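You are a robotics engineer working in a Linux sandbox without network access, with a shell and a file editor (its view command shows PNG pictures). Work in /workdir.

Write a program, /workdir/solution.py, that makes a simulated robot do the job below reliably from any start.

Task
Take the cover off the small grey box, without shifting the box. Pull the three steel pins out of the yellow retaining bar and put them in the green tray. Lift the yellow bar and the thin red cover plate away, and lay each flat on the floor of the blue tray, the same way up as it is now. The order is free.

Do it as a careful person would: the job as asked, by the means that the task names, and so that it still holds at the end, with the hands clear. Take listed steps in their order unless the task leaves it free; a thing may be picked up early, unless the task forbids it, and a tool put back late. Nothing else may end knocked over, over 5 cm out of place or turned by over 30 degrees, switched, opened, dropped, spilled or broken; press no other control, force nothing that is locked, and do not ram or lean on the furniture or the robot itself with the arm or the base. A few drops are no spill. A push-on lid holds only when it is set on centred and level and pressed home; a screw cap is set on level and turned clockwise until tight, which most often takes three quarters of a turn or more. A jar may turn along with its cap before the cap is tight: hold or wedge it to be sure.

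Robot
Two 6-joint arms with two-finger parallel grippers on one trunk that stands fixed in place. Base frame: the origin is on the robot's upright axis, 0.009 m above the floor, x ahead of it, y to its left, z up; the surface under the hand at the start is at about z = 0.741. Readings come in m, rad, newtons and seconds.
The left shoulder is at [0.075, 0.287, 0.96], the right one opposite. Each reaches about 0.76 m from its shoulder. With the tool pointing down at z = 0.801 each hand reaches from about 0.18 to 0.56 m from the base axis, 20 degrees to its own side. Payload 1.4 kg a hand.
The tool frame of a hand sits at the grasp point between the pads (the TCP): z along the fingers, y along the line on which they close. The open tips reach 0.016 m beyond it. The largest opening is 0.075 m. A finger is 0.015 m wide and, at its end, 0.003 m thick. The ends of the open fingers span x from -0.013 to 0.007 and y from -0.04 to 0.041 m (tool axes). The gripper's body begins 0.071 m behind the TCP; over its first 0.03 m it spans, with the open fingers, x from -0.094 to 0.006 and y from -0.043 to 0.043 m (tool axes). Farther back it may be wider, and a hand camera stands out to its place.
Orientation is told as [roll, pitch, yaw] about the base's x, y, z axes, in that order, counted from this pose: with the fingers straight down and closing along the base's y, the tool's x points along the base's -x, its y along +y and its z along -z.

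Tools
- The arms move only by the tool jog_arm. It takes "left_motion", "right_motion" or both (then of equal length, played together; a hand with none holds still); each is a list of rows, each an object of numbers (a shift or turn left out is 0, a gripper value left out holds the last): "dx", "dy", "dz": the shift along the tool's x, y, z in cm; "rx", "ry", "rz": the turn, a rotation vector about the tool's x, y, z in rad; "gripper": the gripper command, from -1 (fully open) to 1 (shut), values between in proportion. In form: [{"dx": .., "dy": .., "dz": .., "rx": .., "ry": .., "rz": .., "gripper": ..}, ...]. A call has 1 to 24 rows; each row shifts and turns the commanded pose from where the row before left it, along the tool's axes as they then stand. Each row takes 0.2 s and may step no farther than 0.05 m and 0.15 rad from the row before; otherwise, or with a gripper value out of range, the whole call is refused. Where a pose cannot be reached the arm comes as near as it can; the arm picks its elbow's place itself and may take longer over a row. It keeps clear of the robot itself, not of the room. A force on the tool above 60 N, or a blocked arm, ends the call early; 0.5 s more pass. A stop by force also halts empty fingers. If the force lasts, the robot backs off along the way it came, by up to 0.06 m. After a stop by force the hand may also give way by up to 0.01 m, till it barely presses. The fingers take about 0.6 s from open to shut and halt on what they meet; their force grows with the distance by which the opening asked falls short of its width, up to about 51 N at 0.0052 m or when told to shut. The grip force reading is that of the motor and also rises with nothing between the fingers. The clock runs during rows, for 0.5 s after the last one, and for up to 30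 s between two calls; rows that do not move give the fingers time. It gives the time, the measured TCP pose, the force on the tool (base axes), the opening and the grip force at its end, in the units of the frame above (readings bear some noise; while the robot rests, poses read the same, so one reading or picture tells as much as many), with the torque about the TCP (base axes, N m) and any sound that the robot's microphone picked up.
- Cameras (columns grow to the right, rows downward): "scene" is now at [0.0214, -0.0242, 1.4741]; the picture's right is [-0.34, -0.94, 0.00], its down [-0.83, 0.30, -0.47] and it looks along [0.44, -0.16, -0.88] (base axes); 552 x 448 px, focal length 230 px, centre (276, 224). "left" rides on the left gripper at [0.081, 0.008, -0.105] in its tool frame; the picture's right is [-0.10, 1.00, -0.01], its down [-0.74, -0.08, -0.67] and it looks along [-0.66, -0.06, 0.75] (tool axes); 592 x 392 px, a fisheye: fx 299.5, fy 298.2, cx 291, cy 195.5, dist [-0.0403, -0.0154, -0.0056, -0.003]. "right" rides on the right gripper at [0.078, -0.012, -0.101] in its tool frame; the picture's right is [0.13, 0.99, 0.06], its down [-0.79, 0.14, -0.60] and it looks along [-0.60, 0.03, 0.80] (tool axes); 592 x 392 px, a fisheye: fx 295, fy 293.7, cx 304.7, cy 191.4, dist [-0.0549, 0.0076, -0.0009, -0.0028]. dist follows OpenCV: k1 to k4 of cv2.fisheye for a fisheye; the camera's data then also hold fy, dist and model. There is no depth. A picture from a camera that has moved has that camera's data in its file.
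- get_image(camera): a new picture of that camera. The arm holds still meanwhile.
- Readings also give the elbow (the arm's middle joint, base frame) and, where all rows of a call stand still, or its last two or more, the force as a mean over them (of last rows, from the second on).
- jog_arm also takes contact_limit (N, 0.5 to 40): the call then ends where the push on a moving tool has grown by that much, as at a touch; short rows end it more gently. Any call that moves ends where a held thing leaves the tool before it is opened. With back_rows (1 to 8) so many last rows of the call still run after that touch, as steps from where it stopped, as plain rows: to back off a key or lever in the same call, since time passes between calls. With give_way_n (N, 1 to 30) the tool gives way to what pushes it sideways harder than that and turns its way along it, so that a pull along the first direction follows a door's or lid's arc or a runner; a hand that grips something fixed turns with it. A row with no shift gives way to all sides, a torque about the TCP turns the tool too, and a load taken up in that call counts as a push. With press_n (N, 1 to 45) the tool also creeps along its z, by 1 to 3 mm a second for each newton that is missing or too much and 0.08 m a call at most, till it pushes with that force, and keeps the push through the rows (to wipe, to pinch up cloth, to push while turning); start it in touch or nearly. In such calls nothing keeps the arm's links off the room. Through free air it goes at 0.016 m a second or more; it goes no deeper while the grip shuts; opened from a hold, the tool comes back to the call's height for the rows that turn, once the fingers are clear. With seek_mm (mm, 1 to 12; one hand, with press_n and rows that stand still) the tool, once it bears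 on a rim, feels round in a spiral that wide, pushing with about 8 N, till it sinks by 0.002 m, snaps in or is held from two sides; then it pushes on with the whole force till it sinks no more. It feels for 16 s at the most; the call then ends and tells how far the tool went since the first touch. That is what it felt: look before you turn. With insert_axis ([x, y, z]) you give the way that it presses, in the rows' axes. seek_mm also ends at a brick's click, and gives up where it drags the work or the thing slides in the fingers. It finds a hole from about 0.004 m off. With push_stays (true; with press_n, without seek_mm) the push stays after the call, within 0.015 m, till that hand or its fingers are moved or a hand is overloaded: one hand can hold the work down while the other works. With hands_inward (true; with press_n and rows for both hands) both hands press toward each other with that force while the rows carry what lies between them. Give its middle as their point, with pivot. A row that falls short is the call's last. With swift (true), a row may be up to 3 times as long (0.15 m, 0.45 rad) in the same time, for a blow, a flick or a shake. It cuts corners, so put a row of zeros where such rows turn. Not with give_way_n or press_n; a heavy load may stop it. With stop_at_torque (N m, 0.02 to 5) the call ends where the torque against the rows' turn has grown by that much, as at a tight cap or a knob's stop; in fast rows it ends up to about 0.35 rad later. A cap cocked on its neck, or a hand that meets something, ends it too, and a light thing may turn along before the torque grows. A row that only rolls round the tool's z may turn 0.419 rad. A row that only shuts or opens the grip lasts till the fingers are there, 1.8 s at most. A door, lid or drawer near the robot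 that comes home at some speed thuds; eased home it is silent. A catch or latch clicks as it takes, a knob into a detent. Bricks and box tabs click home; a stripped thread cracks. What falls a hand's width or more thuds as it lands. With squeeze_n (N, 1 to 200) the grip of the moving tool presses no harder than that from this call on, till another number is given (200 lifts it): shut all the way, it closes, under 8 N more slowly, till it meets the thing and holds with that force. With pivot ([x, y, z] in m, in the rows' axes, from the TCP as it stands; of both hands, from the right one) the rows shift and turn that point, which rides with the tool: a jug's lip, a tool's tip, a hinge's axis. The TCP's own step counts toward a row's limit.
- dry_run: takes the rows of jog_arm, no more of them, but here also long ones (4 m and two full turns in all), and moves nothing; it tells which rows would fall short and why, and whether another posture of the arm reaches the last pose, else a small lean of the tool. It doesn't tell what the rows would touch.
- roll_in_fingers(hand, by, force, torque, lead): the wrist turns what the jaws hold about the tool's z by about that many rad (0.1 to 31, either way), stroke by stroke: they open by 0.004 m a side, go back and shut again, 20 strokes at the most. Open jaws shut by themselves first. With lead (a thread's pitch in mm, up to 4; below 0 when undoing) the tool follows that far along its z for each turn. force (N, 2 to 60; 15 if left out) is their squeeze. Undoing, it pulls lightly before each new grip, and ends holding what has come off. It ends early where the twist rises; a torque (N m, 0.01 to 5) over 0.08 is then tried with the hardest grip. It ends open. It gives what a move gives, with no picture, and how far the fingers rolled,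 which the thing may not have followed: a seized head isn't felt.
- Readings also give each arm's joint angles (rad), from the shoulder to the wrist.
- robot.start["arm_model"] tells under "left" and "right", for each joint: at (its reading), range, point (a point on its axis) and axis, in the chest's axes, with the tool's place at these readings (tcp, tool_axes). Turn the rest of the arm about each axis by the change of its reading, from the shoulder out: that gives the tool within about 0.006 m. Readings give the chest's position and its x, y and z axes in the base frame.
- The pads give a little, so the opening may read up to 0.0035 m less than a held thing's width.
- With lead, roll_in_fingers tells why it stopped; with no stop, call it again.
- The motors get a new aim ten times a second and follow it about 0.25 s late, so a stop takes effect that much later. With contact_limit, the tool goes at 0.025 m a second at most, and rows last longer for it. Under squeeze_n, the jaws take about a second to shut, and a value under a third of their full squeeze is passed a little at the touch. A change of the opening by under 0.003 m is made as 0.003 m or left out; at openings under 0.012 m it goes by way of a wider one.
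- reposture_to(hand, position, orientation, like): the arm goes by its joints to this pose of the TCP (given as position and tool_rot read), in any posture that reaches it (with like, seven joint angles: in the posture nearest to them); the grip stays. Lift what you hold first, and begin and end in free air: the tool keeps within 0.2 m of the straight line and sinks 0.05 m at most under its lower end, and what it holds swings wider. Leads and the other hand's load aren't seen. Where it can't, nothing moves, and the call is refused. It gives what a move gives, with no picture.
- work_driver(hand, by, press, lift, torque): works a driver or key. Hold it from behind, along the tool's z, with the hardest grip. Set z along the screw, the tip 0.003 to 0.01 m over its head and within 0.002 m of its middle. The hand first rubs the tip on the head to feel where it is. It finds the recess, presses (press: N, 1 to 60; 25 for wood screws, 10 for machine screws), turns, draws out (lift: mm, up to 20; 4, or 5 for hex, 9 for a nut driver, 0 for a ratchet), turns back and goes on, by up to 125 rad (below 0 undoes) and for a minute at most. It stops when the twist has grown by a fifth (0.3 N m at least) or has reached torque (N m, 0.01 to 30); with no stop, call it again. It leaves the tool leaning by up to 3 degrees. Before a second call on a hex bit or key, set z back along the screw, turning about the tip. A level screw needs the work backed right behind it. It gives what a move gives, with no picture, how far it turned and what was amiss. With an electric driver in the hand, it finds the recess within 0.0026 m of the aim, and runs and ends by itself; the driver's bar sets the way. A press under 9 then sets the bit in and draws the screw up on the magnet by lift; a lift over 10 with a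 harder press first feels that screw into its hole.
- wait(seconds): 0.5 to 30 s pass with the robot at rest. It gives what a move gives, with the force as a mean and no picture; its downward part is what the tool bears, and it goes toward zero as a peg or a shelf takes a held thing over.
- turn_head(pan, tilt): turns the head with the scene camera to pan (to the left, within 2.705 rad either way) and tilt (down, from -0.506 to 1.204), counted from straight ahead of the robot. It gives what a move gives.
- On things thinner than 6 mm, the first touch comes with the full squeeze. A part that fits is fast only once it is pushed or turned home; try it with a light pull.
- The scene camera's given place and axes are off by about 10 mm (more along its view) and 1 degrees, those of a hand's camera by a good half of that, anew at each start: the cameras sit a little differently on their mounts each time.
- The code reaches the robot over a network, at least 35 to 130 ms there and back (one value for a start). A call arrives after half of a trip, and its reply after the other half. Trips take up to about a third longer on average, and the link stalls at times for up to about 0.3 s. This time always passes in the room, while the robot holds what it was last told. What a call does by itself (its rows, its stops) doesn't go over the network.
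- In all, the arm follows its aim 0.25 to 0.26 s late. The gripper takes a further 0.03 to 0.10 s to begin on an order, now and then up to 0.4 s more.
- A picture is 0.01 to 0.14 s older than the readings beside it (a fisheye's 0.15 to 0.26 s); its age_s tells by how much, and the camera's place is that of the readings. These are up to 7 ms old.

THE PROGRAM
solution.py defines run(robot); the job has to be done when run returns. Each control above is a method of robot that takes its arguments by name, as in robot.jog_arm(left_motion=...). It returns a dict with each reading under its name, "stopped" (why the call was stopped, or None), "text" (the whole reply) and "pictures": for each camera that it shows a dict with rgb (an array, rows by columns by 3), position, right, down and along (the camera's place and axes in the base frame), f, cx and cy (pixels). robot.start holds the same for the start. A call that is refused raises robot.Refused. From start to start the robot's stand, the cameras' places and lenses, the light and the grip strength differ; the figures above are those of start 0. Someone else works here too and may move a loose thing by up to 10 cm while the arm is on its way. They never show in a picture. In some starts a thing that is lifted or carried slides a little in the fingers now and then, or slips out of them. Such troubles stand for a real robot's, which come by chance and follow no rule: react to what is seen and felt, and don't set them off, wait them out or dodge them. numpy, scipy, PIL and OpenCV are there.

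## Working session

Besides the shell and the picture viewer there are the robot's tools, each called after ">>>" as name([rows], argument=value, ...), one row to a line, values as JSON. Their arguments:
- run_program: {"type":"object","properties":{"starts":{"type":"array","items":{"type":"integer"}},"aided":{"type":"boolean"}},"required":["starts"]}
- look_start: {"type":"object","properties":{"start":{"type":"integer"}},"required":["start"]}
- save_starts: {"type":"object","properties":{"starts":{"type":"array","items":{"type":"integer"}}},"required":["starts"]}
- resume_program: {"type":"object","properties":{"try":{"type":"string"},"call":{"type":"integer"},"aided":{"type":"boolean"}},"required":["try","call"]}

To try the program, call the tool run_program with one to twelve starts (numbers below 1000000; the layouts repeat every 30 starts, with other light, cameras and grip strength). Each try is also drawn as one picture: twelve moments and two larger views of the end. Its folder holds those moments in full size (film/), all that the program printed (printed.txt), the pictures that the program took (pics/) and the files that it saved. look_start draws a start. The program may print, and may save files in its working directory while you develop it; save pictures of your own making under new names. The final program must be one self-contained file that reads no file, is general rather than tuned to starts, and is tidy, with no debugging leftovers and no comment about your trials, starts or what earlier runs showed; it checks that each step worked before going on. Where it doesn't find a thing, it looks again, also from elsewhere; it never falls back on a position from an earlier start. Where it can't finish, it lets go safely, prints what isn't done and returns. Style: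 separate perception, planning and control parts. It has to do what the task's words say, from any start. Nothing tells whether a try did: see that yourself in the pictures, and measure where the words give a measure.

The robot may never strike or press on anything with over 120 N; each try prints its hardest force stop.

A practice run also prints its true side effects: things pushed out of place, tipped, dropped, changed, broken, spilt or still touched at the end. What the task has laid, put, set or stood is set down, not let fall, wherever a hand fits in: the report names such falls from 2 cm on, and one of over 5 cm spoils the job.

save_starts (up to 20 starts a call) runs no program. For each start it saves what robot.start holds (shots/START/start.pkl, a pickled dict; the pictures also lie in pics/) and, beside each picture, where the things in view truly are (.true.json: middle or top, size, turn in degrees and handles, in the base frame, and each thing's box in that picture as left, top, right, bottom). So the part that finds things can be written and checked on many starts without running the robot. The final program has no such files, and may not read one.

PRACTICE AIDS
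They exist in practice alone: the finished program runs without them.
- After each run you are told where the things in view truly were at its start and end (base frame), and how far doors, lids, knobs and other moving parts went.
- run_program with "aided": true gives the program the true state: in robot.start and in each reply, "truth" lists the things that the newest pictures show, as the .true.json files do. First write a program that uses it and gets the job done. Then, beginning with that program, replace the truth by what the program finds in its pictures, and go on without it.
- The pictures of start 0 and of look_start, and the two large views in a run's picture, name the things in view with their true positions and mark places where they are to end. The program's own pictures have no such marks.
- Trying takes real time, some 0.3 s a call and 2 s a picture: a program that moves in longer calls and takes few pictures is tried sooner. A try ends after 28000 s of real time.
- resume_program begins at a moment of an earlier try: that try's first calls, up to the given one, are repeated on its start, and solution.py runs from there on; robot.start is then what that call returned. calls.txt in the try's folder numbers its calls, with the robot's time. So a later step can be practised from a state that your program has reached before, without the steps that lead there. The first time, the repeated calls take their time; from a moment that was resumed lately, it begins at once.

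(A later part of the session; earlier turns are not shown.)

>>> run_program(starts=[144,145,146,147,148,149,150,151,152,153,154,155], aided=true)

```text
start 144: the program ran to its end; ended at 297 s after 181 calls; force stops 0; side effects: none; picture: runs/026_start144/film.png
truly, at the start (base frame, m): dowel pin middle [0.518, 0.074, 0.84], turned -129.0 degrees; pass tray top [0.381, 0.111, 0.758], turned -39.0 degrees; dowel pin middle [0.483, 0.03, 0.84], turned -129.0 degrees; dowel pin middle [0.448, -0.014, 0.84], turned -129.0 degrees; dowel pin holder middle [0.483, 0.03, 0.826], turned -129.0 degrees; workpiece tray top [0.608, -0.07, 0.758], turned -129.0 degrees; blank plate middle [0.483, 0.03, 0.816], turned -129.0 degrees; controller module middle [0.483, 0.03, 0.784], turned -39.0 degrees; pass tray middle [0.381, 0.111, 0.767], turned -39.0 degrees; workpiece tray middle [0.608, -0.07, 0.761], turned -129.0 degrees; cap screw middle [0.528, 0.256, 0.762], turned -87.0 degrees
truly, at the end (base frame, m): dowel pin middle [0.395, 0.13, 0.776], turned -129.0 degrees; pass tray top [0.381, 0.111, 0.758], turned -39.0 degrees; dowel pin middle [0.396, 0.089, 0.776], turned -159.0 degrees; dowel pin middle [0.361, 0.085, 0.776], turned -129.0 degrees; dowel pin holder middle [0.605, -0.074, 0.766], turned -174.0 degrees; workpiece tray top [0.608, -0.07, 0.758], turned -129.0 degrees; blank plate middle [0.602, -0.02, 0.76], turned -129.0 degrees; controller module middle [0.483, 0.03, 0.784], turned -39.0 degrees; cap screw middle [0.528, 0.256, 0.762], turned -87.0 degrees; pass tray middle [0.381, 0.111, 0.767], turned -39.0 degrees
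Done: the pins are in the green tray, and the bar and the plate lie flat in the blue tray.

start 145: the program ran to its end; ended at 299 s after 186 calls; force stops 0; side effects: none; picture: runs/026_start145/film.png
truly, at the start (base frame, m): dowel pin middle [0.545, 0.031, 0.841], turned -136.0 degrees; pass tray top [0.414, 0.086, 0.759], turned -46.0 degrees; dowel pin middle [0.504, -0.008, 0.841], turned -136.0 degrees; dowel pin middle [0.464, -0.046, 0.841], turned -136.0 degrees; dowel pin holder middle [0.504, -0.008, 0.827], turned -136.0 degrees; workpiece tray top [0.615, -0.123, 0.759], turned -136.0 degrees; blank plate middle [0.504, -0.008, 0.817], turned -136.0 degrees; controller module middle [0.504, -0.008, 0.785], turned -46.0 degrees; pass tray middle [0.414, 0.086, 0.768], turned -46.0 degrees; workpiece tray middle [0.615, -0.123, 0.762], turned -136.0 degrees; cap screw middle [0.644, 0.182, 0.763], turned 168.0 degrees
truly, at the end (base frame, m): dowel pin middle [0.431, 0.102, 0.777], turned -137.0 degrees; pass tray top [0.414, 0.086, 0.759], turned -46.0 degrees; dowel pin middle [0.397, 0.036, 0.777], turned -137.0 degrees; dowel pin middle [0.388, 0.071, 0.777], turned -133.0 degrees; dowel pin holder middle [0.615, -0.125, 0.767], turned 179.0 degrees; workpiece tray top [0.615, -0.123, 0.759], turned -136.0 degrees; blank plate middle [0.617, -0.072, 0.761], turned -136.0 degrees; controller module middle [0.504, -0.008, 0.785], turned -46.0 degrees; pass tray middle [0.414, 0.086, 0.768], turned -46.0 degrees
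Done: the pins are in the green tray, and the bar and the plate lie flat in the blue tray.

start 146: the program ran to its end; ended at 452 s after 269 calls; force stops 0; side effects: none; picture: runs/026_start146/film.png
truly, at the start (base frame, m): dowel pin middle [0.547, 0.037, 0.845], turned -135.0 degrees; pass tray top [0.416, 0.09, 0.763], turned -45.0 degrees; dowel pin middle [0.507, -0.003, 0.845], turned -135.0 degrees; dowel pin middle [0.468, -0.042, 0.845], turned -135.0 degrees; dowel pin holder middle [0.507, -0.003, 0.831], turned -135.0 degrees; workpiece tray top [0.62, -0.116, 0.763], turned -135.0 degrees; blank plate middle [0.507, -0.003, 0.821], turned -135.0 degrees; controller module middle [0.507, -0.003, 0.789], turned -45.0 degrees; pass tray middle [0.416, 0.09, 0.772], turned -45.0 degrees; workpiece tray middle [0.62, -0.116, 0.766], turned -135.0 degrees; cap screw middle [0.561, 0.241, 0.766], turned -104.0 degrees
truly, at the end (base frame, m): dowel pin middle [0.446, 0.118, 0.781], turned -135.0 degrees; pass tray top [0.416, 0.09, 0.763], turned -45.0 degrees; dowel pin middle [0.366, 0.076, 0.781], turned -136.0 degrees; dowel pin middle [0.401, 0.075, 0.781], turned -132.0 degrees; dowel pin holder middle [0.623, -0.117, 0.771], turned -165.0 degrees; workpiece tray top [0.62, -0.116, 0.763], turned -135.0 degrees; blank plate middle [0.62, -0.168, 0.765], turned -150.0 degrees; controller module middle [0.507, -0.003, 0.789], turned -45.0 degrees; pass tray middle [0.416, 0.09, 0.772], turned -45.0 degrees; cap screw middle [0.561, 0.241, 0.766], turned -104.0 degrees
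Trouble: the yellow bar does not show where it was
Trouble: stopped in row 15 (right hand): the held thing left the tool; the commanded pose is now the measured one
Done: the pins are in the green tray, and the bar and the plate lie flat in the blue tray.
Not checked: the plate slipped out on the way, and its two faces look alike.

start 147: the program ran to its end; ended at 319 s after 205 calls; force stops 0; side effects: none; picture: runs/026_start147/film.png
truly, at the start (base frame, m): dowel pin middle [0.555, 0.027, 0.835], turned -136.0 degrees; pass tray top [0.425, 0.083, 0.753], turned -46.0 degrees; dowel pin middle [0.515, -0.012, 0.835], turned -136.0 degrees; dowel pin middle [0.474, -0.05, 0.835], turned -136.0 degrees; dowel pin holder middle [0.515, -0.012, 0.821], turned -136.0 degrees; workpiece tray top [0.625, -0.127, 0.753], turned -136.0 degrees; blank plate middle [0.515, -0.012, 0.811], turned -136.0 degrees; controller module middle [0.515, -0.012, 0.779], turned -46.0 degrees; pass tray middle [0.425, 0.083, 0.762], turned -46.0 degrees; workpiece tray middle [0.625, -0.127, 0.756], turned -136.0 degrees
truly, at the end (base frame, m): dowel pin middle [0.443, 0.099, 0.771], turned -137.0 degrees; pass tray top [0.425, 0.083, 0.753], turned -46.0 degrees; dowel pin middle [0.405, 0.033, 0.771], turned -137.0 degrees; dowel pin middle [0.396, 0.067, 0.771], turned -134.0 degrees; dowel pin holder middle [0.62, -0.131, 0.761], turned 179.0 degrees; workpiece tray top [0.625, -0.127, 0.753], turned -136.0 degrees; blank plate middle [0.628, -0.078, 0.755], turned -136.0 degrees; controller module middle [0.515, -0.012, 0.779], turned -46.0 degrees; pass tray middle [0.425, 0.083, 0.762], turned -46.0 degrees; cap screw middle [0.579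, 0.156, 0.756], turned -88.0 degrees
Done: the pins are in the green tray, and the bar and the plate lie flat in the blue tray.

start 148: the program ran to its end; ended at 524 s after 301 calls; force stops 0; side effects: none; picture: runs/026_start148/film.png
truly, at the start (base frame, m): dowel pin middle [0.537, 0.01, 0.832], turned -136.0 degrees; pass tray top [0.406, 0.065, 0.75], turned -46.0 degrees; dowel pin middle [0.496, -0.029, 0.832], turned -136.0 degrees; dowel pin middle [0.456, -0.068, 0.832], turned -136.0 degrees; dowel pin holder middle [0.496, -0.029, 0.818], turned -136.0 degrees; workpiece tray top [0.607, -0.144, 0.75], turned -136.0 degrees; blank plate middle [0.496, -0.029, 0.808], turned -136.0 degrees; controller module middle [0.496, -0.029, 0.776], turned -46.0 degrees; pass tray middle [0.406, 0.065, 0.759], turned -46.0 degrees; workpiece tray middle [0.607, -0.144, 0.753], turned -136.0 degrees; cap screw middle [0.621, 0.211, 0.753], turned -83.0 degrees
truly, at the end (base frame, m): dowel pin middle [0.44, 0.08, 0.768], turned -137.0 degrees; pass tray top [0.406, 0.065, 0.75], turned -46.0 degrees; dowel pin middle [0.399, 0.089, 0.768], turned -136.0 degrees; dowel pin middle [0.39, 0.048, 0.768], turned -136.0 degrees; dowel pin holder middle [0.646, -0.181, 0.758], turned -136.0 degrees; workpiece tray top [0.607, -0.144, 0.75], turned -136.0 degrees; blank plate middle [0.599, -0.153, 0.752], turned -136.0 degrees; controller module middle [0.498, -0.027, 0.776], turned -46.0 degrees; pass tray middle [0.406, 0.065, 0.759], turned -46.0 degrees; cap screw middle [0.621, 0.211, 0.753], turned -83.0 degrees
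Trouble: stopped in row 10 (right hand): the held thing left the tool; the commanded pose is now the measured one
Trouble: no hand can get the yellow bar to its tray
Trouble: no hand can get the yellow bar to its tray
Done: the pins are in the green tray, and the bar and the plate lie flat in the blue tray.

start 149: the program ran to its end; ended at 428 s after 280 calls; force stops 0; side effects: none; picture: runs/026_start149/film.png
truly, at the start (base frame, m): dowel pin middle [0.557, 0.031, 0.834], turned -135.0 degrees; pass tray top [0.425, 0.084, 0.752], turned -45.0 degrees; dowel pin middle [0.477, -0.048, 0.834], turned -135.0 degrees; dowel pin holder middle [0.517, -0.008, 0.82], turned -135.0 degrees; workpiece tray top [0.629, -0.122, 0.752], turned -135.0 degrees; blank plate middle [0.517, -0.008, 0.81], turned -135.0 degrees; controller module middle [0.517, -0.008, 0.778], turned -45.0 degrees; pass tray middle [0.425, 0.084, 0.761], turned -45.0 degrees; cap screw middle [0.58, 0.148, 0.755], turned -119.0 degrees; workpiece tray middle [0.629, -0.122, 0.755], turned -135.0 degrees
truly, at the end (base frame, m): dowel pin middle [0.441, 0.101, 0.77], turned -135.0 degrees; pass tray top [0.425, 0.084, 0.752], turned -45.0 degrees; dowel pin middle [0.408, 0.035, 0.77], turned -136.0 degrees; dowel pin middle [0.398, 0.069, 0.77], turned -134.0 degrees; dowel pin holder middle [0.624, -0.125, 0.76], turned 180.0 degrees; workpiece tray top [0.629, -0.122, 0.752], turned -135.0 degrees; blank plate middle [0.628, -0.072, 0.754], turned -136.0 degrees; controller module middle [0.518, -0.01, 0.778], turned -46.0 degrees; pass tray middle [0.425, 0.084, 0.761], turned -45.0 degrees; cap screw middle [0.58, 0.148, 0.755], turned -119.0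 degrees
Trouble: the fingers did not get round the pin 2
Trouble: stopped in row 4 (right hand): the held thing left the tool; the commanded pose is now the measured one
Done: the pins are in the green tray, and the bar and the plate lie flat in the blue tray.
Not checked: the plate slipped out on the way, and its two faces look alike.

start 150: the program ran to its end; ended at 291 s after 186 calls; force stops 0; side effects: none; picture: runs/026_start150/film.png
truly, at the start (base frame, m): pass tray top [0.348, 0.063, 0.745], turned -39.0 degrees; dowel pin middle [0.415, -0.061, 0.827], turned -129.0 degrees; dowel pin holder middle [0.45, -0.018, 0.813], turned -129.0 degrees; workpiece tray top [0.575, -0.117, 0.745], turned -129.0 degrees; blank plate middle [0.45, -0.018, 0.803], turned -129.0 degrees; controller module middle [0.45, -0.018, 0.771], turned -39.0 degrees; pass tray middle [0.348, 0.063, 0.753], turned -39.0 degrees; cap screw middle [0.586, 0.215, 0.748], turned -123.0 degrees; workpiece tray middle [0.575, -0.117, 0.748], turned -129.0 degrees
truly, at the end (base frame, m): dowel pin middle [0.376, 0.084, 0.763], turned -129.0 degrees; pass tray top [0.348, 0.063, 0.745], turned -39.0 degrees; dowel pin middle [0.334, 0.086, 0.763], turned -129.0 degrees; dowel pin middle [0.335, 0.045, 0.763], turned -129.0 degrees; dowel pin holder middle [0.577, -0.117, 0.753], turned -168.0 degrees; workpiece tray top [0.575, -0.117, 0.745], turned -129.0 degrees; blank plate middle [0.581, -0.168, 0.747], turned -143.0 degrees; controller module middle [0.45, -0.018, 0.771], turned -39.0 degrees; pass tray middle [0.348, 0.063, 0.753], turned -39.0 degrees; cap screw middle [0.586, 0.215, 0.748], turned -123.0 degrees
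Done: the pins are in the green tray, and the bar and the plate lie flat in the blue tray.

start 151: the program ran to its end; ended at 412 s after 250 calls; force stops 0; side effects: none; picture: runs/026_start151/film.png
truly, at the start (base frame, m): dowel pin middle [0.515, 0.025, 0.827], turned -93.0 degrees; pass tray top [0.383, -0.024, 0.745], turned -3.0 degrees; dowel pin middle [0.51, -0.087, 0.827], turned -93.0 degrees; dowel pin holder middle [0.513, -0.031, 0.813], turned -93.0 degrees; workpiece tray top [0.672, -0.039, 0.745], turned -93.0 degrees; blank plate middle [0.513, -0.031, 0.803], turned -93.0 degrees; controller module middle [0.513, -0.031, 0.771], turned -3.0 degrees; pass tray middle [0.383, -0.024, 0.754], turned -3.0 degrees; cap screw middle [0.468, 0.123, 0.748], turned -124.0 degrees; workpiece tray middle [0.672, -0.039, 0.748], turned -93.0 degrees
truly, at the end (base frame, m): dowel pin middle [0.386, 0.008, 0.763], turned -94.0 degrees; pass tray top [0.383, -0.024, 0.745], turned -3.0 degrees; dowel pin middle [0.358, -0.069, 0.763], turned -93.0 degrees; dowel pin middle [0.384, -0.047, 0.763], turned -92.0 degrees; dowel pin holder middle [0.678, -0.051, 0.753], turned 37.0 degrees; workpiece tray top [0.672, -0.039, 0.745], turned -93.0 degrees; blank plate middle [0.645, -0.008, 0.747], turned -123.0 degrees; controller module middle [0.514, -0.029, 0.771], turned -4.0 degrees; cap screw middle [0.468, 0.123, 0.748], turned -124.0 degrees; pass tray middle [0.383, -0.024, 0.754], turned -3.0 degrees
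Trouble: stopped in row 12 (right hand): the held thing left the tool; the commanded pose is now the measured one
Done: the pins are in the green tray, and the bar and the plate lie flat in the blue tray.

start 152: the program ran to its end; ended at 302 s after 199 calls; force stops 0; side effects: none; picture: runs/026_start152/film.png
truly, at the start (base frame, m): pass tray top [0.424, 0.12, 0.755], turned -41.0 degrees; dowel pin middle [0.486, -0.007, 0.837], turned -131.0 degrees; dowel pin holder middle [0.523, 0.035, 0.823], turned -131.0 degrees; workpiece tray top [0.644, -0.069, 0.755], turned -131.0 degrees; blank plate middle [0.523, 0.035, 0.813], turned -131.0 degrees; controller module middle [0.523, 0.035, 0.781], turned -41.0 degrees; pass tray middle [0.424, 0.12, 0.763], turned -41.0 degrees; cap screw middle [0.648, 0.291, 0.758], turned -88.0 degrees; workpiece tray middle [0.644, -0.069, 0.758], turned -131.0 degrees
truly, at the end (base frame, m): dowel pin middle [0.445, 0.145, 0.773], turned -131.0 degrees; pass tray top [0.425, 0.12, 0.755], turned -41.0 degrees; dowel pin middle [0.374, 0.1, 0.773], turned -130.0 degrees; dowel pin middle [0.409, 0.103, 0.773], turned -131.0 degrees; dowel pin holder middle [0.641, -0.073, 0.763], turned -175.0 degrees; workpiece tray top [0.644, -0.069, 0.755], turned -131.0 degrees; blank plate middle [0.639, -0.018, 0.757], turned -130.0 degrees; controller module middle [0.523, 0.035, 0.781], turned -41.0 degrees; pass tray middle [0.425, 0.12, 0.763], turned -41.0 degrees; cap screw middle [0.648, 0.291, 0.758], turned -88.0 degrees
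Done: the pins are in the green tray, and the bar and the plate lie flat in the blue tray.

start 153: the program ran to its end; ended at 393 s after 251 calls; force stops 0; side effects: none; picture: runs/026_start153/film.png
truly, at the start (base frame, m): dowel pin middle [0.532, -0.037, 0.83], turned -139.0 degrees; pass tray top [0.405, 0.025, 0.748], turned -49.0 degrees; dowel pin holder middle [0.49, -0.074, 0.816], turned -139.0 degrees; workpiece tray top [0.594, -0.195, 0.748], turned -139.0 degrees; blank plate middle [0.49, -0.074, 0.806], turned -139.0 degrees; controller module middle [0.49, -0.074, 0.774], turned -49.0 degrees; pass tray middle [0.405, 0.025, 0.757], turned -49.0 degrees; workpiece tray middle [0.594, -0.195, 0.751], turned -139.0 degrees; cap screw middle [0.593, 0.157, 0.752], turned -111.0 degrees
truly, at the end (base frame, m): dowel pin middle [0.431, 0.048, 0.766], turned -144.0 degrees; pass tray top [0.405, 0.025, 0.748], turned -49.0 degrees; dowel pin middle [0.386, -0.025, 0.766], turned -169.0 degrees; dowel pin middle [0.388, 0.008, 0.766], turned -139.0 degrees; dowel pin holder middle [0.596, -0.193, 0.756], turned -179.0 degrees; workpiece tray top [0.594, -0.195, 0.748], turned -139.0 degrees; blank plate middle [0.599, -0.242, 0.75], turned -139.0 degrees; controller module middle [0.49, -0.074, 0.774], turned -49.0 degrees; workpiece tray middle [0.594, -0.195, 0.751], turned -139.0 degrees; pass tray middle [0.405, 0.025, 0.757], turned -49.0 degrees; cap screw middle [0.593, 0.157, 0.752], turned -111.0 degrees
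Trouble: stopped in row 9 (right hand): the held thing left the tool; the commanded pose is now the measured one
Done: the pins are in the green tray, and the bar and the plate lie flat in the blue tray.
Not checked: the plate slipped out on the way, and its two faces look alike.

start 154: the program ran to its end; ended at 306 s after 195 calls; force stops 0; side effects: none; picture: runs/026_start154/film.png
truly, at the start (base frame, m): dowel pin middle [0.527, 0.034, 0.83], turned -129.0 degrees; pass tray top [0.39, 0.073, 0.748], turned -39.0 degrees; dowel pin middle [0.491, -0.009, 0.83], turned -129.0 degrees; dowel pin middle [0.456, -0.053, 0.83], turned -129.0 degrees; dowel pin holder middle [0.491, -0.009, 0.816], turned -129.0 degrees; workpiece tray top [0.616, -0.11, 0.748], turned -129.0 degrees; blank plate middle [0.491, -0.009, 0.806], turned -129.0 degrees; controller module middle [0.491, -0.009, 0.774], turned -39.0 degrees; pass tray middle [0.39, 0.073, 0.757], turned -39.0 degrees; workpiece tray middle [0.616, -0.11, 0.751], turned -129.0 degrees; cap screw middle [0.609, 0.254, 0.751], turned -95.0 degrees
truly, at the end (base frame, m): dowel pin middle [0.416, 0.091, 0.766], turned -129.0 degrees; pass tray top [0.391, 0.073, 0.748], turned -39.0 degrees; dowel pin middle [0.34, 0.05, 0.766], turned -129.0 degrees; dowel pin middle [0.375, 0.053, 0.766], turned -129.0 degrees; dowel pin holder middle [0.611, -0.114, 0.756], turned -174.0 degrees; workpiece tray top [0.616, -0.11, 0.748], turned -129.0 degrees; blank plate middle [0.611, -0.06, 0.75], turned -129.0 degrees; controller module middle [0.491, -0.009, 0.774], turned -39.0 degrees; pass tray middle [0.391, 0.073, 0.757], turned -39.0 degrees; cap screw middle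 [0.609, 0.254, 0.751], turned -95.0 degrees
Done: the pins are in the green tray, and the bar and the plate lie flat in the blue tray.

start 155: the program ran to its end; ended at 298 s after 189 calls; force stops 0; side effects: none; picture: runs/026_start155/film.png
truly, at the start (base frame, m): dowel pin middle [0.522, 0.058, 0.831], turned -132.0 degrees; pass tray top [0.388, 0.102, 0.749], turned -42.0 degrees; dowel pin middle [0.485, 0.016, 0.831], turned -132.0 degrees; dowel pin middle [0.448, -0.026, 0.831], turned -132.0 degrees; dowel pin holder middle [0.485, 0.016, 0.817], turned -132.0 degrees; workpiece tray top [0.604, -0.09, 0.749], turned -132.0 degrees; blank plate middle [0.485, 0.016, 0.807], turned -132.0 degrees; controller module middle [0.485, 0.016, 0.775], turned -42.0 degrees; pass tray middle [0.388, 0.102, 0.757], turned -42.0 degrees; workpiece tray middle [0.604, -0.09, 0.752], turned -132.0 degrees; cap screw middle [0.562, 0.263, 0.752], turned -163.0 degrees
truly, at the end (base frame, m): dowel pin middle [0.404, 0.12, 0.767], turned -132.0 degrees; pass tray top [0.388, 0.102, 0.749], turned -42.0 degrees; dowel pin middle [0.373, 0.051, 0.767], turned -132.0 degrees; dowel pin middle [0.358, 0.085, 0.767], turned -129.0 degrees; dowel pin holder middle [0.602, -0.094, 0.757], turned -177.0 degrees; workpiece tray top [0.604, -0.09, 0.749], turned -132.0 degrees; blank plate middle [0.599, -0.041, 0.751], turned -132.0 degrees; controller module middle [0.485, 0.016, 0.775], turned -42.0 degrees; pass tray middle [0.388, 0.102, 0.757], turned -42.0 degrees; cap screw middle [0.562, 0.263, 0.752], turned -163.0 degrees
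Done: the pins are in the green tray, and the bar and the plate lie flat in the blue tray.
```

```bash
cd /workdir && ls && ls src dev && wc -l src/*.py && awk 'length>120' src/*.py | head && cat build.sh && ls runs | tail -15
```

```text
__pycache__
build.sh
dev
list.txt
mont.py
pics
runs
shots
solution.py
src
src_bak1
src_bak2
start0
t_f.py
t_fi.py
t_fi2.py
t_fi3.py
t_k.py
t_k2.py
t_list.py
t_list2.py
t_list3.py
t_m.py
t_p1.py
t_plan.py
t_v1.py
t_v2.py
v
dev:
ana.py
base.py
boxshift.py
cand.py
cases.py
crop.py
draw.py
drop1.py
drop2.py
e1.py
e2.py
e3.py
e4.py
ed.py
finger.pkl
glare.py
inn.py
joints.py
last.py
lib.py
move1.py
moved.py
pin2.py
pin3.py
pin4.py
pins.pkl
pins.py
poses.pkl
rec.py
retrack.py
show.py
slide.py
slips.py
sup.py
tips.py
tr.py
vis.py

src:
0_geometry.py
1_shapes.py
2_perception.py
3_planning.py
4_control.py
5_task.py
  195 src/0_geometry.py
  137 src/1_shapes.py
  666 src/2_perception.py
  294 src/3_planning.py
  146 src/4_control.py
  329 src/5_task.py
 1767 total
#!/bin/sh
cd /workdir; cat src/*.py > solution.py; [ "$1" = dev ] && cat dev/rec.py $2 >> solution.py; python3 -m py_compile solution.py && wc -l solution.py
025_start141
025_start142
025_start143
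026_start144
026_start145
026_start146
026_start147
026_start148
026_start149
026_start150
026_start151
026_start152
026_start153
026_start154
026_start155
```

```bash
cd /workdir && for s in 148 149 151; do echo "== $s"; cat runs/026_start$s/printed.txt | cut -c1-220 | head -60; done
```

```text
== 148
Trouble: stopped in row 10 (right hand): the held thing left the tool; the commanded pose is now the measured one
Trouble: no hand can get the yellow bar to its tray
Trouble: no hand can get the yellow bar to its tray
Done: the pins are in the green tray, and the bar and the plate lie flat in the blue tray.
== 149
Trouble: the fingers did not get round the pin 2
Trouble: stopped in row 4 (right hand): the held thing left the tool; the commanded pose is now the measured one
Done: the pins are in the green tray, and the bar and the plate lie flat in the blue tray.
Not checked: the plate slipped out on the way, and its two faces look alike.
== 151
Trouble: stopped in row 12 (right hand): the held thing left the tool; the commanded pose is now the measured one
Done: the pins are in the green tray, and the bar and the plate lie flat in the blue tray.
```

```bash
cd /workdir && cat src/5_task.py
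```

```text
# --------------------------------------------------------------------------
# The job
# --------------------------------------------------------------------------

SQUEEZE = {PIN: 20, BAR: 25, PLATE: 15}
HEAD_POSES = ((0, 0.95), (-0.4, 0.9), (0.4, 0.9), (0, 0.7))
MOST_TRIES = 12  # to find or to take any one part
PATIENCE = 30  # the job is given up when the gravity of its troubles adds up to this


class Job:
    def __init__(self, robot):
        self.robot, self.world = robot, World(robot.start)
        self.arms = [Arm(robot, self.world.hands[side]) for side in ("right", "left")]  # the working one first
        for side in self.world.hands:
            self.world.view_of(side, robot.start["pictures"][side])
        self.calibrated, self.doubted, self.confirmed, self.slipped = set(), set(), set(), set()
        self.tries, self.surveys = Counter(), 0
        self.aim_higher = Counter()  # for each part, after grips that came out too deep or too shallow
        self.load_width = 0.0

    @property
    def arm(self):
        return self.arms[0]

    @property
    def hand(self):
        return self.arm.hand

    @property
    def in_doubt(self):
        return [thing for thing in self.world.things if thing in self.doubted]

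    # Moving

    def park(self, arm):
        goal = frame([0.27, 0.38 * np.sign(arm.kinematics.shoulder[1]), 0.21], TOOL_DOWN)
        if norm(origin(arm.hand.pose - goal)) > 0.05:
            arm.follow(plan_path(self.world, arm.hand, goal, 40 * MM))

    def travel(self, goal, margin):
        self.arm.follow(plan_path(self.world, self.hand, goal, margin))

    def withdraw(self):
        if self.arm.is_shut:
            self.arm.open(self.hand.opening + MM + RELEASE_PLAY)
        self.arm.follow(plan_withdrawal(self.world, self.hand))
        self.arm.open(Jaws.WIDEST)

    # Looking

    def view(self, camera):
        return self.world.view_of(camera, self.robot.get_image(camera=camera)["pictures"][camera])

    def look(self, needed=None):
        """Update the world from the hand's camera, and make sure of the load and of what is needed next."""
        world = self.world
        if self.load_is_gone():
            raise Trouble(f"the {world.load.name} has left the fingers")
        view = self.view(self.hand.side)
        world.track(view)
        self.doubted |= {thing for thing in world.landmarks if world.is_missing(thing, 0.2)} - self.confirmed
        self.doubted -= {world.load, *world.seen}
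        if world.is_missing(needed, 0.1 if needed in self.confirmed else 0.4):
            self.doubted.add(needed)
        self.confirmed -= self.doubted
        if needed and self.in_doubt:
            raise Trouble(f"the {self.in_doubt[0].name} does not show where it was")
        return view

    def look_at(self, target, distance, aside=0.0):
        vantage = plan_vantage(self.world, self.hand, target, distance, aside)
        if vantage is not None:
            self.travel(vantage, 30 * MM)
        view = self.look()
        self.confirmed |= self.world.seen
        return view

    def view_of_table(self, attempt):
        """A view from afar: with the head turned this way and that, then with the hand's camera."""
        if attempt % 6 >= len(HEAD_POSES):
            return self.look_at(np.array([0.5, 0.1 * (-1) ** attempt, 0]), 0.35)
        for arm in self.arms:
            self.park(arm)
        pan, tilt = HEAD_POSES[attempt % 6]
        self.robot.turn_head(pan=pan, tilt=tilt)
        return self.view("scene")

    def survey(self, sought):
        """Look for trays or the stack, each time from elsewhere; what is found has yet to be confirmed."""
        world = self.world
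        if self.surveys >= MOST_TRIES:
            raise Hopeless("not found: " + ", ".join(thing.name for thing in sought))
        self.surveys += 1
        view = self.view_of_table(self.surveys - 1)
        for thing in sought:
            if thing in world.stack:
                world.find_stack(view)
            else:
                world.find_level(view, thing, 0)
        world.track(view)
        self.doubted |= set(sought)

    def calibrate(self):
        """Close looks from several sides tell how the hand and its camera truly stand."""
        top, tray = self.world.stack[0], self.world.blue
        for thing, distance, aside in ((top, 0.27, 0), (tray, 0.25, -0.3), (top, 0.2, -0.6)):
            self.look_at(origin(thing.pose), distance, aside)
        self.calibrated.add(self.hand)

    def accept(self, thing):
        self.confirmed.add(thing)
        self.doubted.discard(thing)

    def confirm(self, thing):
        """Look at a thing from up to three sides.  If it never shows it is lost, perhaps along with the box."""
        world, clarity = self.world, 0
        self.confirmed -= {thing, world.box}
        for aside in (0, 0.7, -0.7):
            self.look_at(origin(thing.pose), 0.22, aside)
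            clarity += world.clarity(thing)
            if thing in world.seen or clarity > 2.3:  # clearly from one side, or fairly from all
                self.accept(thing)
                return
        if world.box in self.confirmed:
            world.unstack(thing)
        for lost in world.stack if thing in world.stack else [thing]:
            lost.lose()

    def search(self, part):
        """Look for a lost part from three sides, first from afar and then closely."""
        self.tries[part] += 1
        places = places_to_search(self.world, part)
        for seat in seats_to_search(self.world, part):
            part.put(frame(seat), upright(MM, DEG), self.world.bar)
            self.confirm(part)
            if part.known:
                return
        for place in places:
            for distance, enough in ((0.25, 0.65), (0.2, 1)):
                sights = [Sight(self.world, self.look_at(place, distance, aside), part) for aside in (0.7, 0, -0.7)]
                pose, sigma, sureness = Search(self.world, part, sights).locate(place)
                if sureness < enough:
                    break
                place = origin(pose)
            else:
                part.put(pose, sigma)
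                self.accept(part)
                return
        self.tries[part] += MOST_TRIES // 2
        raise Trouble(f"not found: {part.name}")

    # Handling

    def load_is_gone(self):
        return self.world.load and self.hand.opening < min(self.load_width - 5 * MM, 0.8 * self.load_width)

    def take(self, part):
        """Pick the part up; failing a plan, change hands, or else make room by laying the bar down anew."""
        world = self.world
        self.tries[part] += 1
        if plan := plan_pick(world, self.hand, part):
            self.pick(part, plan)
        elif plan_pick(world, self.arms[1].hand, part):
            self.park(self.arm)
            self.arms.reverse()
        elif part is world.plate and self.tries[part] < 3 and (plan := plan_pick(world, self.hand, world.bar)):
            self.pick(world.bar, plan)
        else:
            self.tries[part] += MOST_TRIES // 3
            world.unstack(part)
            part.lose()
            raise Trouble(f"no hand can get the {part.name} to its tray")

    def approach(self, part, grip):
        arm, hover, landmark = self.arm, 12 * MM + grip_depth(part), part.holder or part
        tolerance = MM * np.array([1.5, 1.5, 0.6 if part.shape is PLATE else 1.5])
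        self.travel(backed(part.pose @ grip, hover), 15 * MM)
        self.world.belief.loosen(part.slot, 5 * CREEPING)
        self.look(landmark)
        arm.settle(backed(part.pose @ grip, hover), MM * np.array([3, 3, 6]))
        arm.slide(backed(part.pose @ grip, MM))
        for _ in range(6):
            self.look(landmark)
            if arm.is_at(part.pose @ grip, 1.25 * tolerance):
                return
            if not arm.settle(part.pose @ grip, tolerance):
                break
        self.doubted.add(part)
        raise Trouble(f"the fingers did not get round the {part.name}")

    def pick(self, part, plan):
        arm, hand, world = self.arm, self.hand, self.world
        grip = inverse(part.pose) @ raised(part.pose @ plan.grip, np.clip(self.aim_higher[part], -MM, MM))
        arm.open(plan.opening)
        self.approach(part, grip)
        self.confirmed.clear()
        world.unstack(part)
        try:
            arm.shut(SQUEEZE[part.shape])
            world.belief.loosen(part.slot, 5 * CREEPING)
            self.look()
        finally:  # should the grip fail from here on, the part may have been moved
            self.doubted.add(part)
        too_deep = hand.opening > plan.width + 1.5 * MM
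        too_high = origin(hand.pose - part.pose @ grip)[2] > 0.55 * grip_depth(part)
        if too_deep or too_high or hand.opening < plan.width - 4 * MM:
            self.aim_higher[part] += 0.4 * MM if too_deep else -0.4 * MM
            raise Trouble(f"the fingers have no good hold on the {part.name}")
        held = inverse(hand.pose) @ part.pose
        arm.slide(raised(hand.pose, 22 * MM if part.shape is PIN else 10 * MM))
        part.put(held, SLIDING / 2, hand)
        self.load_width = plan.width
        self.look()

    def place(self, part):
        arm, hand, world, tray = self.arm, self.hand, self.world, self.world.tray_for(part)
        plan = plan_place(world, hand, part, self.load_width)
        if plan is None:
            self.put_down()
            raise Trouble(f"there is no way to set the {part.name} down as it is held")

        def goal(height):
            return raised(tray.pose @ plan.spot @ plan.tilt @ inverse(part.relative), height)

        hover = 2 * tray.shape.half[2] - Tray.FLOOR + CLEARANCE[part.shape]
        arm.follow(plan_carry(world, hand, goal(hover)))
        self.look(tray)
        arm.settle(goal(hover - 3 * MM), MM * np.array([2, 2, 6]))
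        arm.slide(goal(4 * MM))
        self.look(tray)
        arm.slide(goal(-2 * MM), free=False)
        self.look()
        tilted = tilt_of(plan.tilt) > 6 * DEG
        if tilted and abs(hand.pose[2, 1]) < 0.5:  # one end is down; the part pivots between level jaws
            flat = shifted(goal(0), origin(tray.pose @ (plan.spot - plan.spot @ plan.tilt)))
            part.lose()
            arm.slide(raised(flat, max(0, needed_rise(world, hand, flat, MM))), free=False)
        elif tilted:
            part.lose()
        else:
            part.put(inverse(tray.pose) @ part.pose, anyhow(1.5 * MM, 1.5 * DEG), tray)
        self.confirmed = set()
        self.withdraw()
        self.look()
        for other in world.parts:
            if other is not part and not other.known:  # it may have been hidden by this part
                self.tries[other] = min(self.tries[other], MOST_TRIES // 2)
        if not world.is_placed(part):
            part.lose()

    def put_down(self):
        """Lower the load onto whatever is under it, and let go."""
        with suppress(Trouble):
            drop = MM - needed_rise(self.world, self.hand, self.hand.pose, MM)
            self.arm.slide(raised(self.hand.pose, -drop), free=False)
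        self.world.load.lose()
        self.withdraw()

    def back_off(self):
        """After a step has failed: go up and clear, keeping hold of a load that is still there."""
        if self.load_is_gone():
            self.slipped.add(self.world.load)
            self.world.load.lose()
        if not self.world.load:
            self.withdraw()
        height = origin(self.hand.pose)[2]
        if height < SAFE_HEIGHT:
            self.arm.slide(raised(self.hand.pose, 10 * MM if self.world.load else SAFE_HEIGHT - height))

    # The order of things

    def step(self):
        """Do what is most urgent; tells whether there was anything left to do."""
        world = self.world
        parts = [part for part in world.parts if self.tries[part] < MOST_TRIES]
        if sought := [thing for thing in (world.green, world.blue, world.stack[0]) if not thing.known]:
            self.survey(sought)
        elif self.hand not in self.calibrated:
            self.calibrate()
        elif self.in_doubt:
            self.confirm(self.in_doubt[0])
        elif world.load:
            self.place(world.load)
        elif lost := [part for part in parts if not part.known]:
            self.search(lost[-1])
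        elif ready := [part for part in parts if not world.is_placed(part) and not world.lying_on(part)]:
            self.take(ready[0])
        elif unchecked := [part for part in parts if world.is_placed(part) and part not in self.confirmed]:
            self.confirm(unchecked[-1])
        else:
            return False
        return True

    def work(self):
        patience = PATIENCE
        while patience > 0:
            try:
                if not self.step():
                    return
            except (Trouble, self.robot.Refused) as trouble:
                print("Trouble:", trouble)
                patience -= getattr(trouble, "gravity", 1)
                if isinstance(trouble, Blocked):
                    self.confirmed, self.doubted = set(), set(self.world.landmarks)
                with suppress(Trouble):
                    self.back_off()

    def finish(self):
        with suppress(Trouble):
            if self.world.load:
                self.put_down()
        with suppress(Trouble):
            self.park(self.arm)
        left = [part for part in self.world.parts if not self.world.is_placed(part)]
        for part in left:
            print(f"Not done: the {part.name} was not seen lying properly in the {self.world.tray_for(part).name}.")
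        if not left:
            print("Done: the pins are in the green tray, and the bar and the plate lie flat in the blue tray.")
        if self.world.plate in self.slipped:
            print("Not checked: the plate slipped out on the way, and its two faces look alike.")


def run(robot):
    job = Job(robot)
    try:
        job.work()
    finally:
        job.finish()
```

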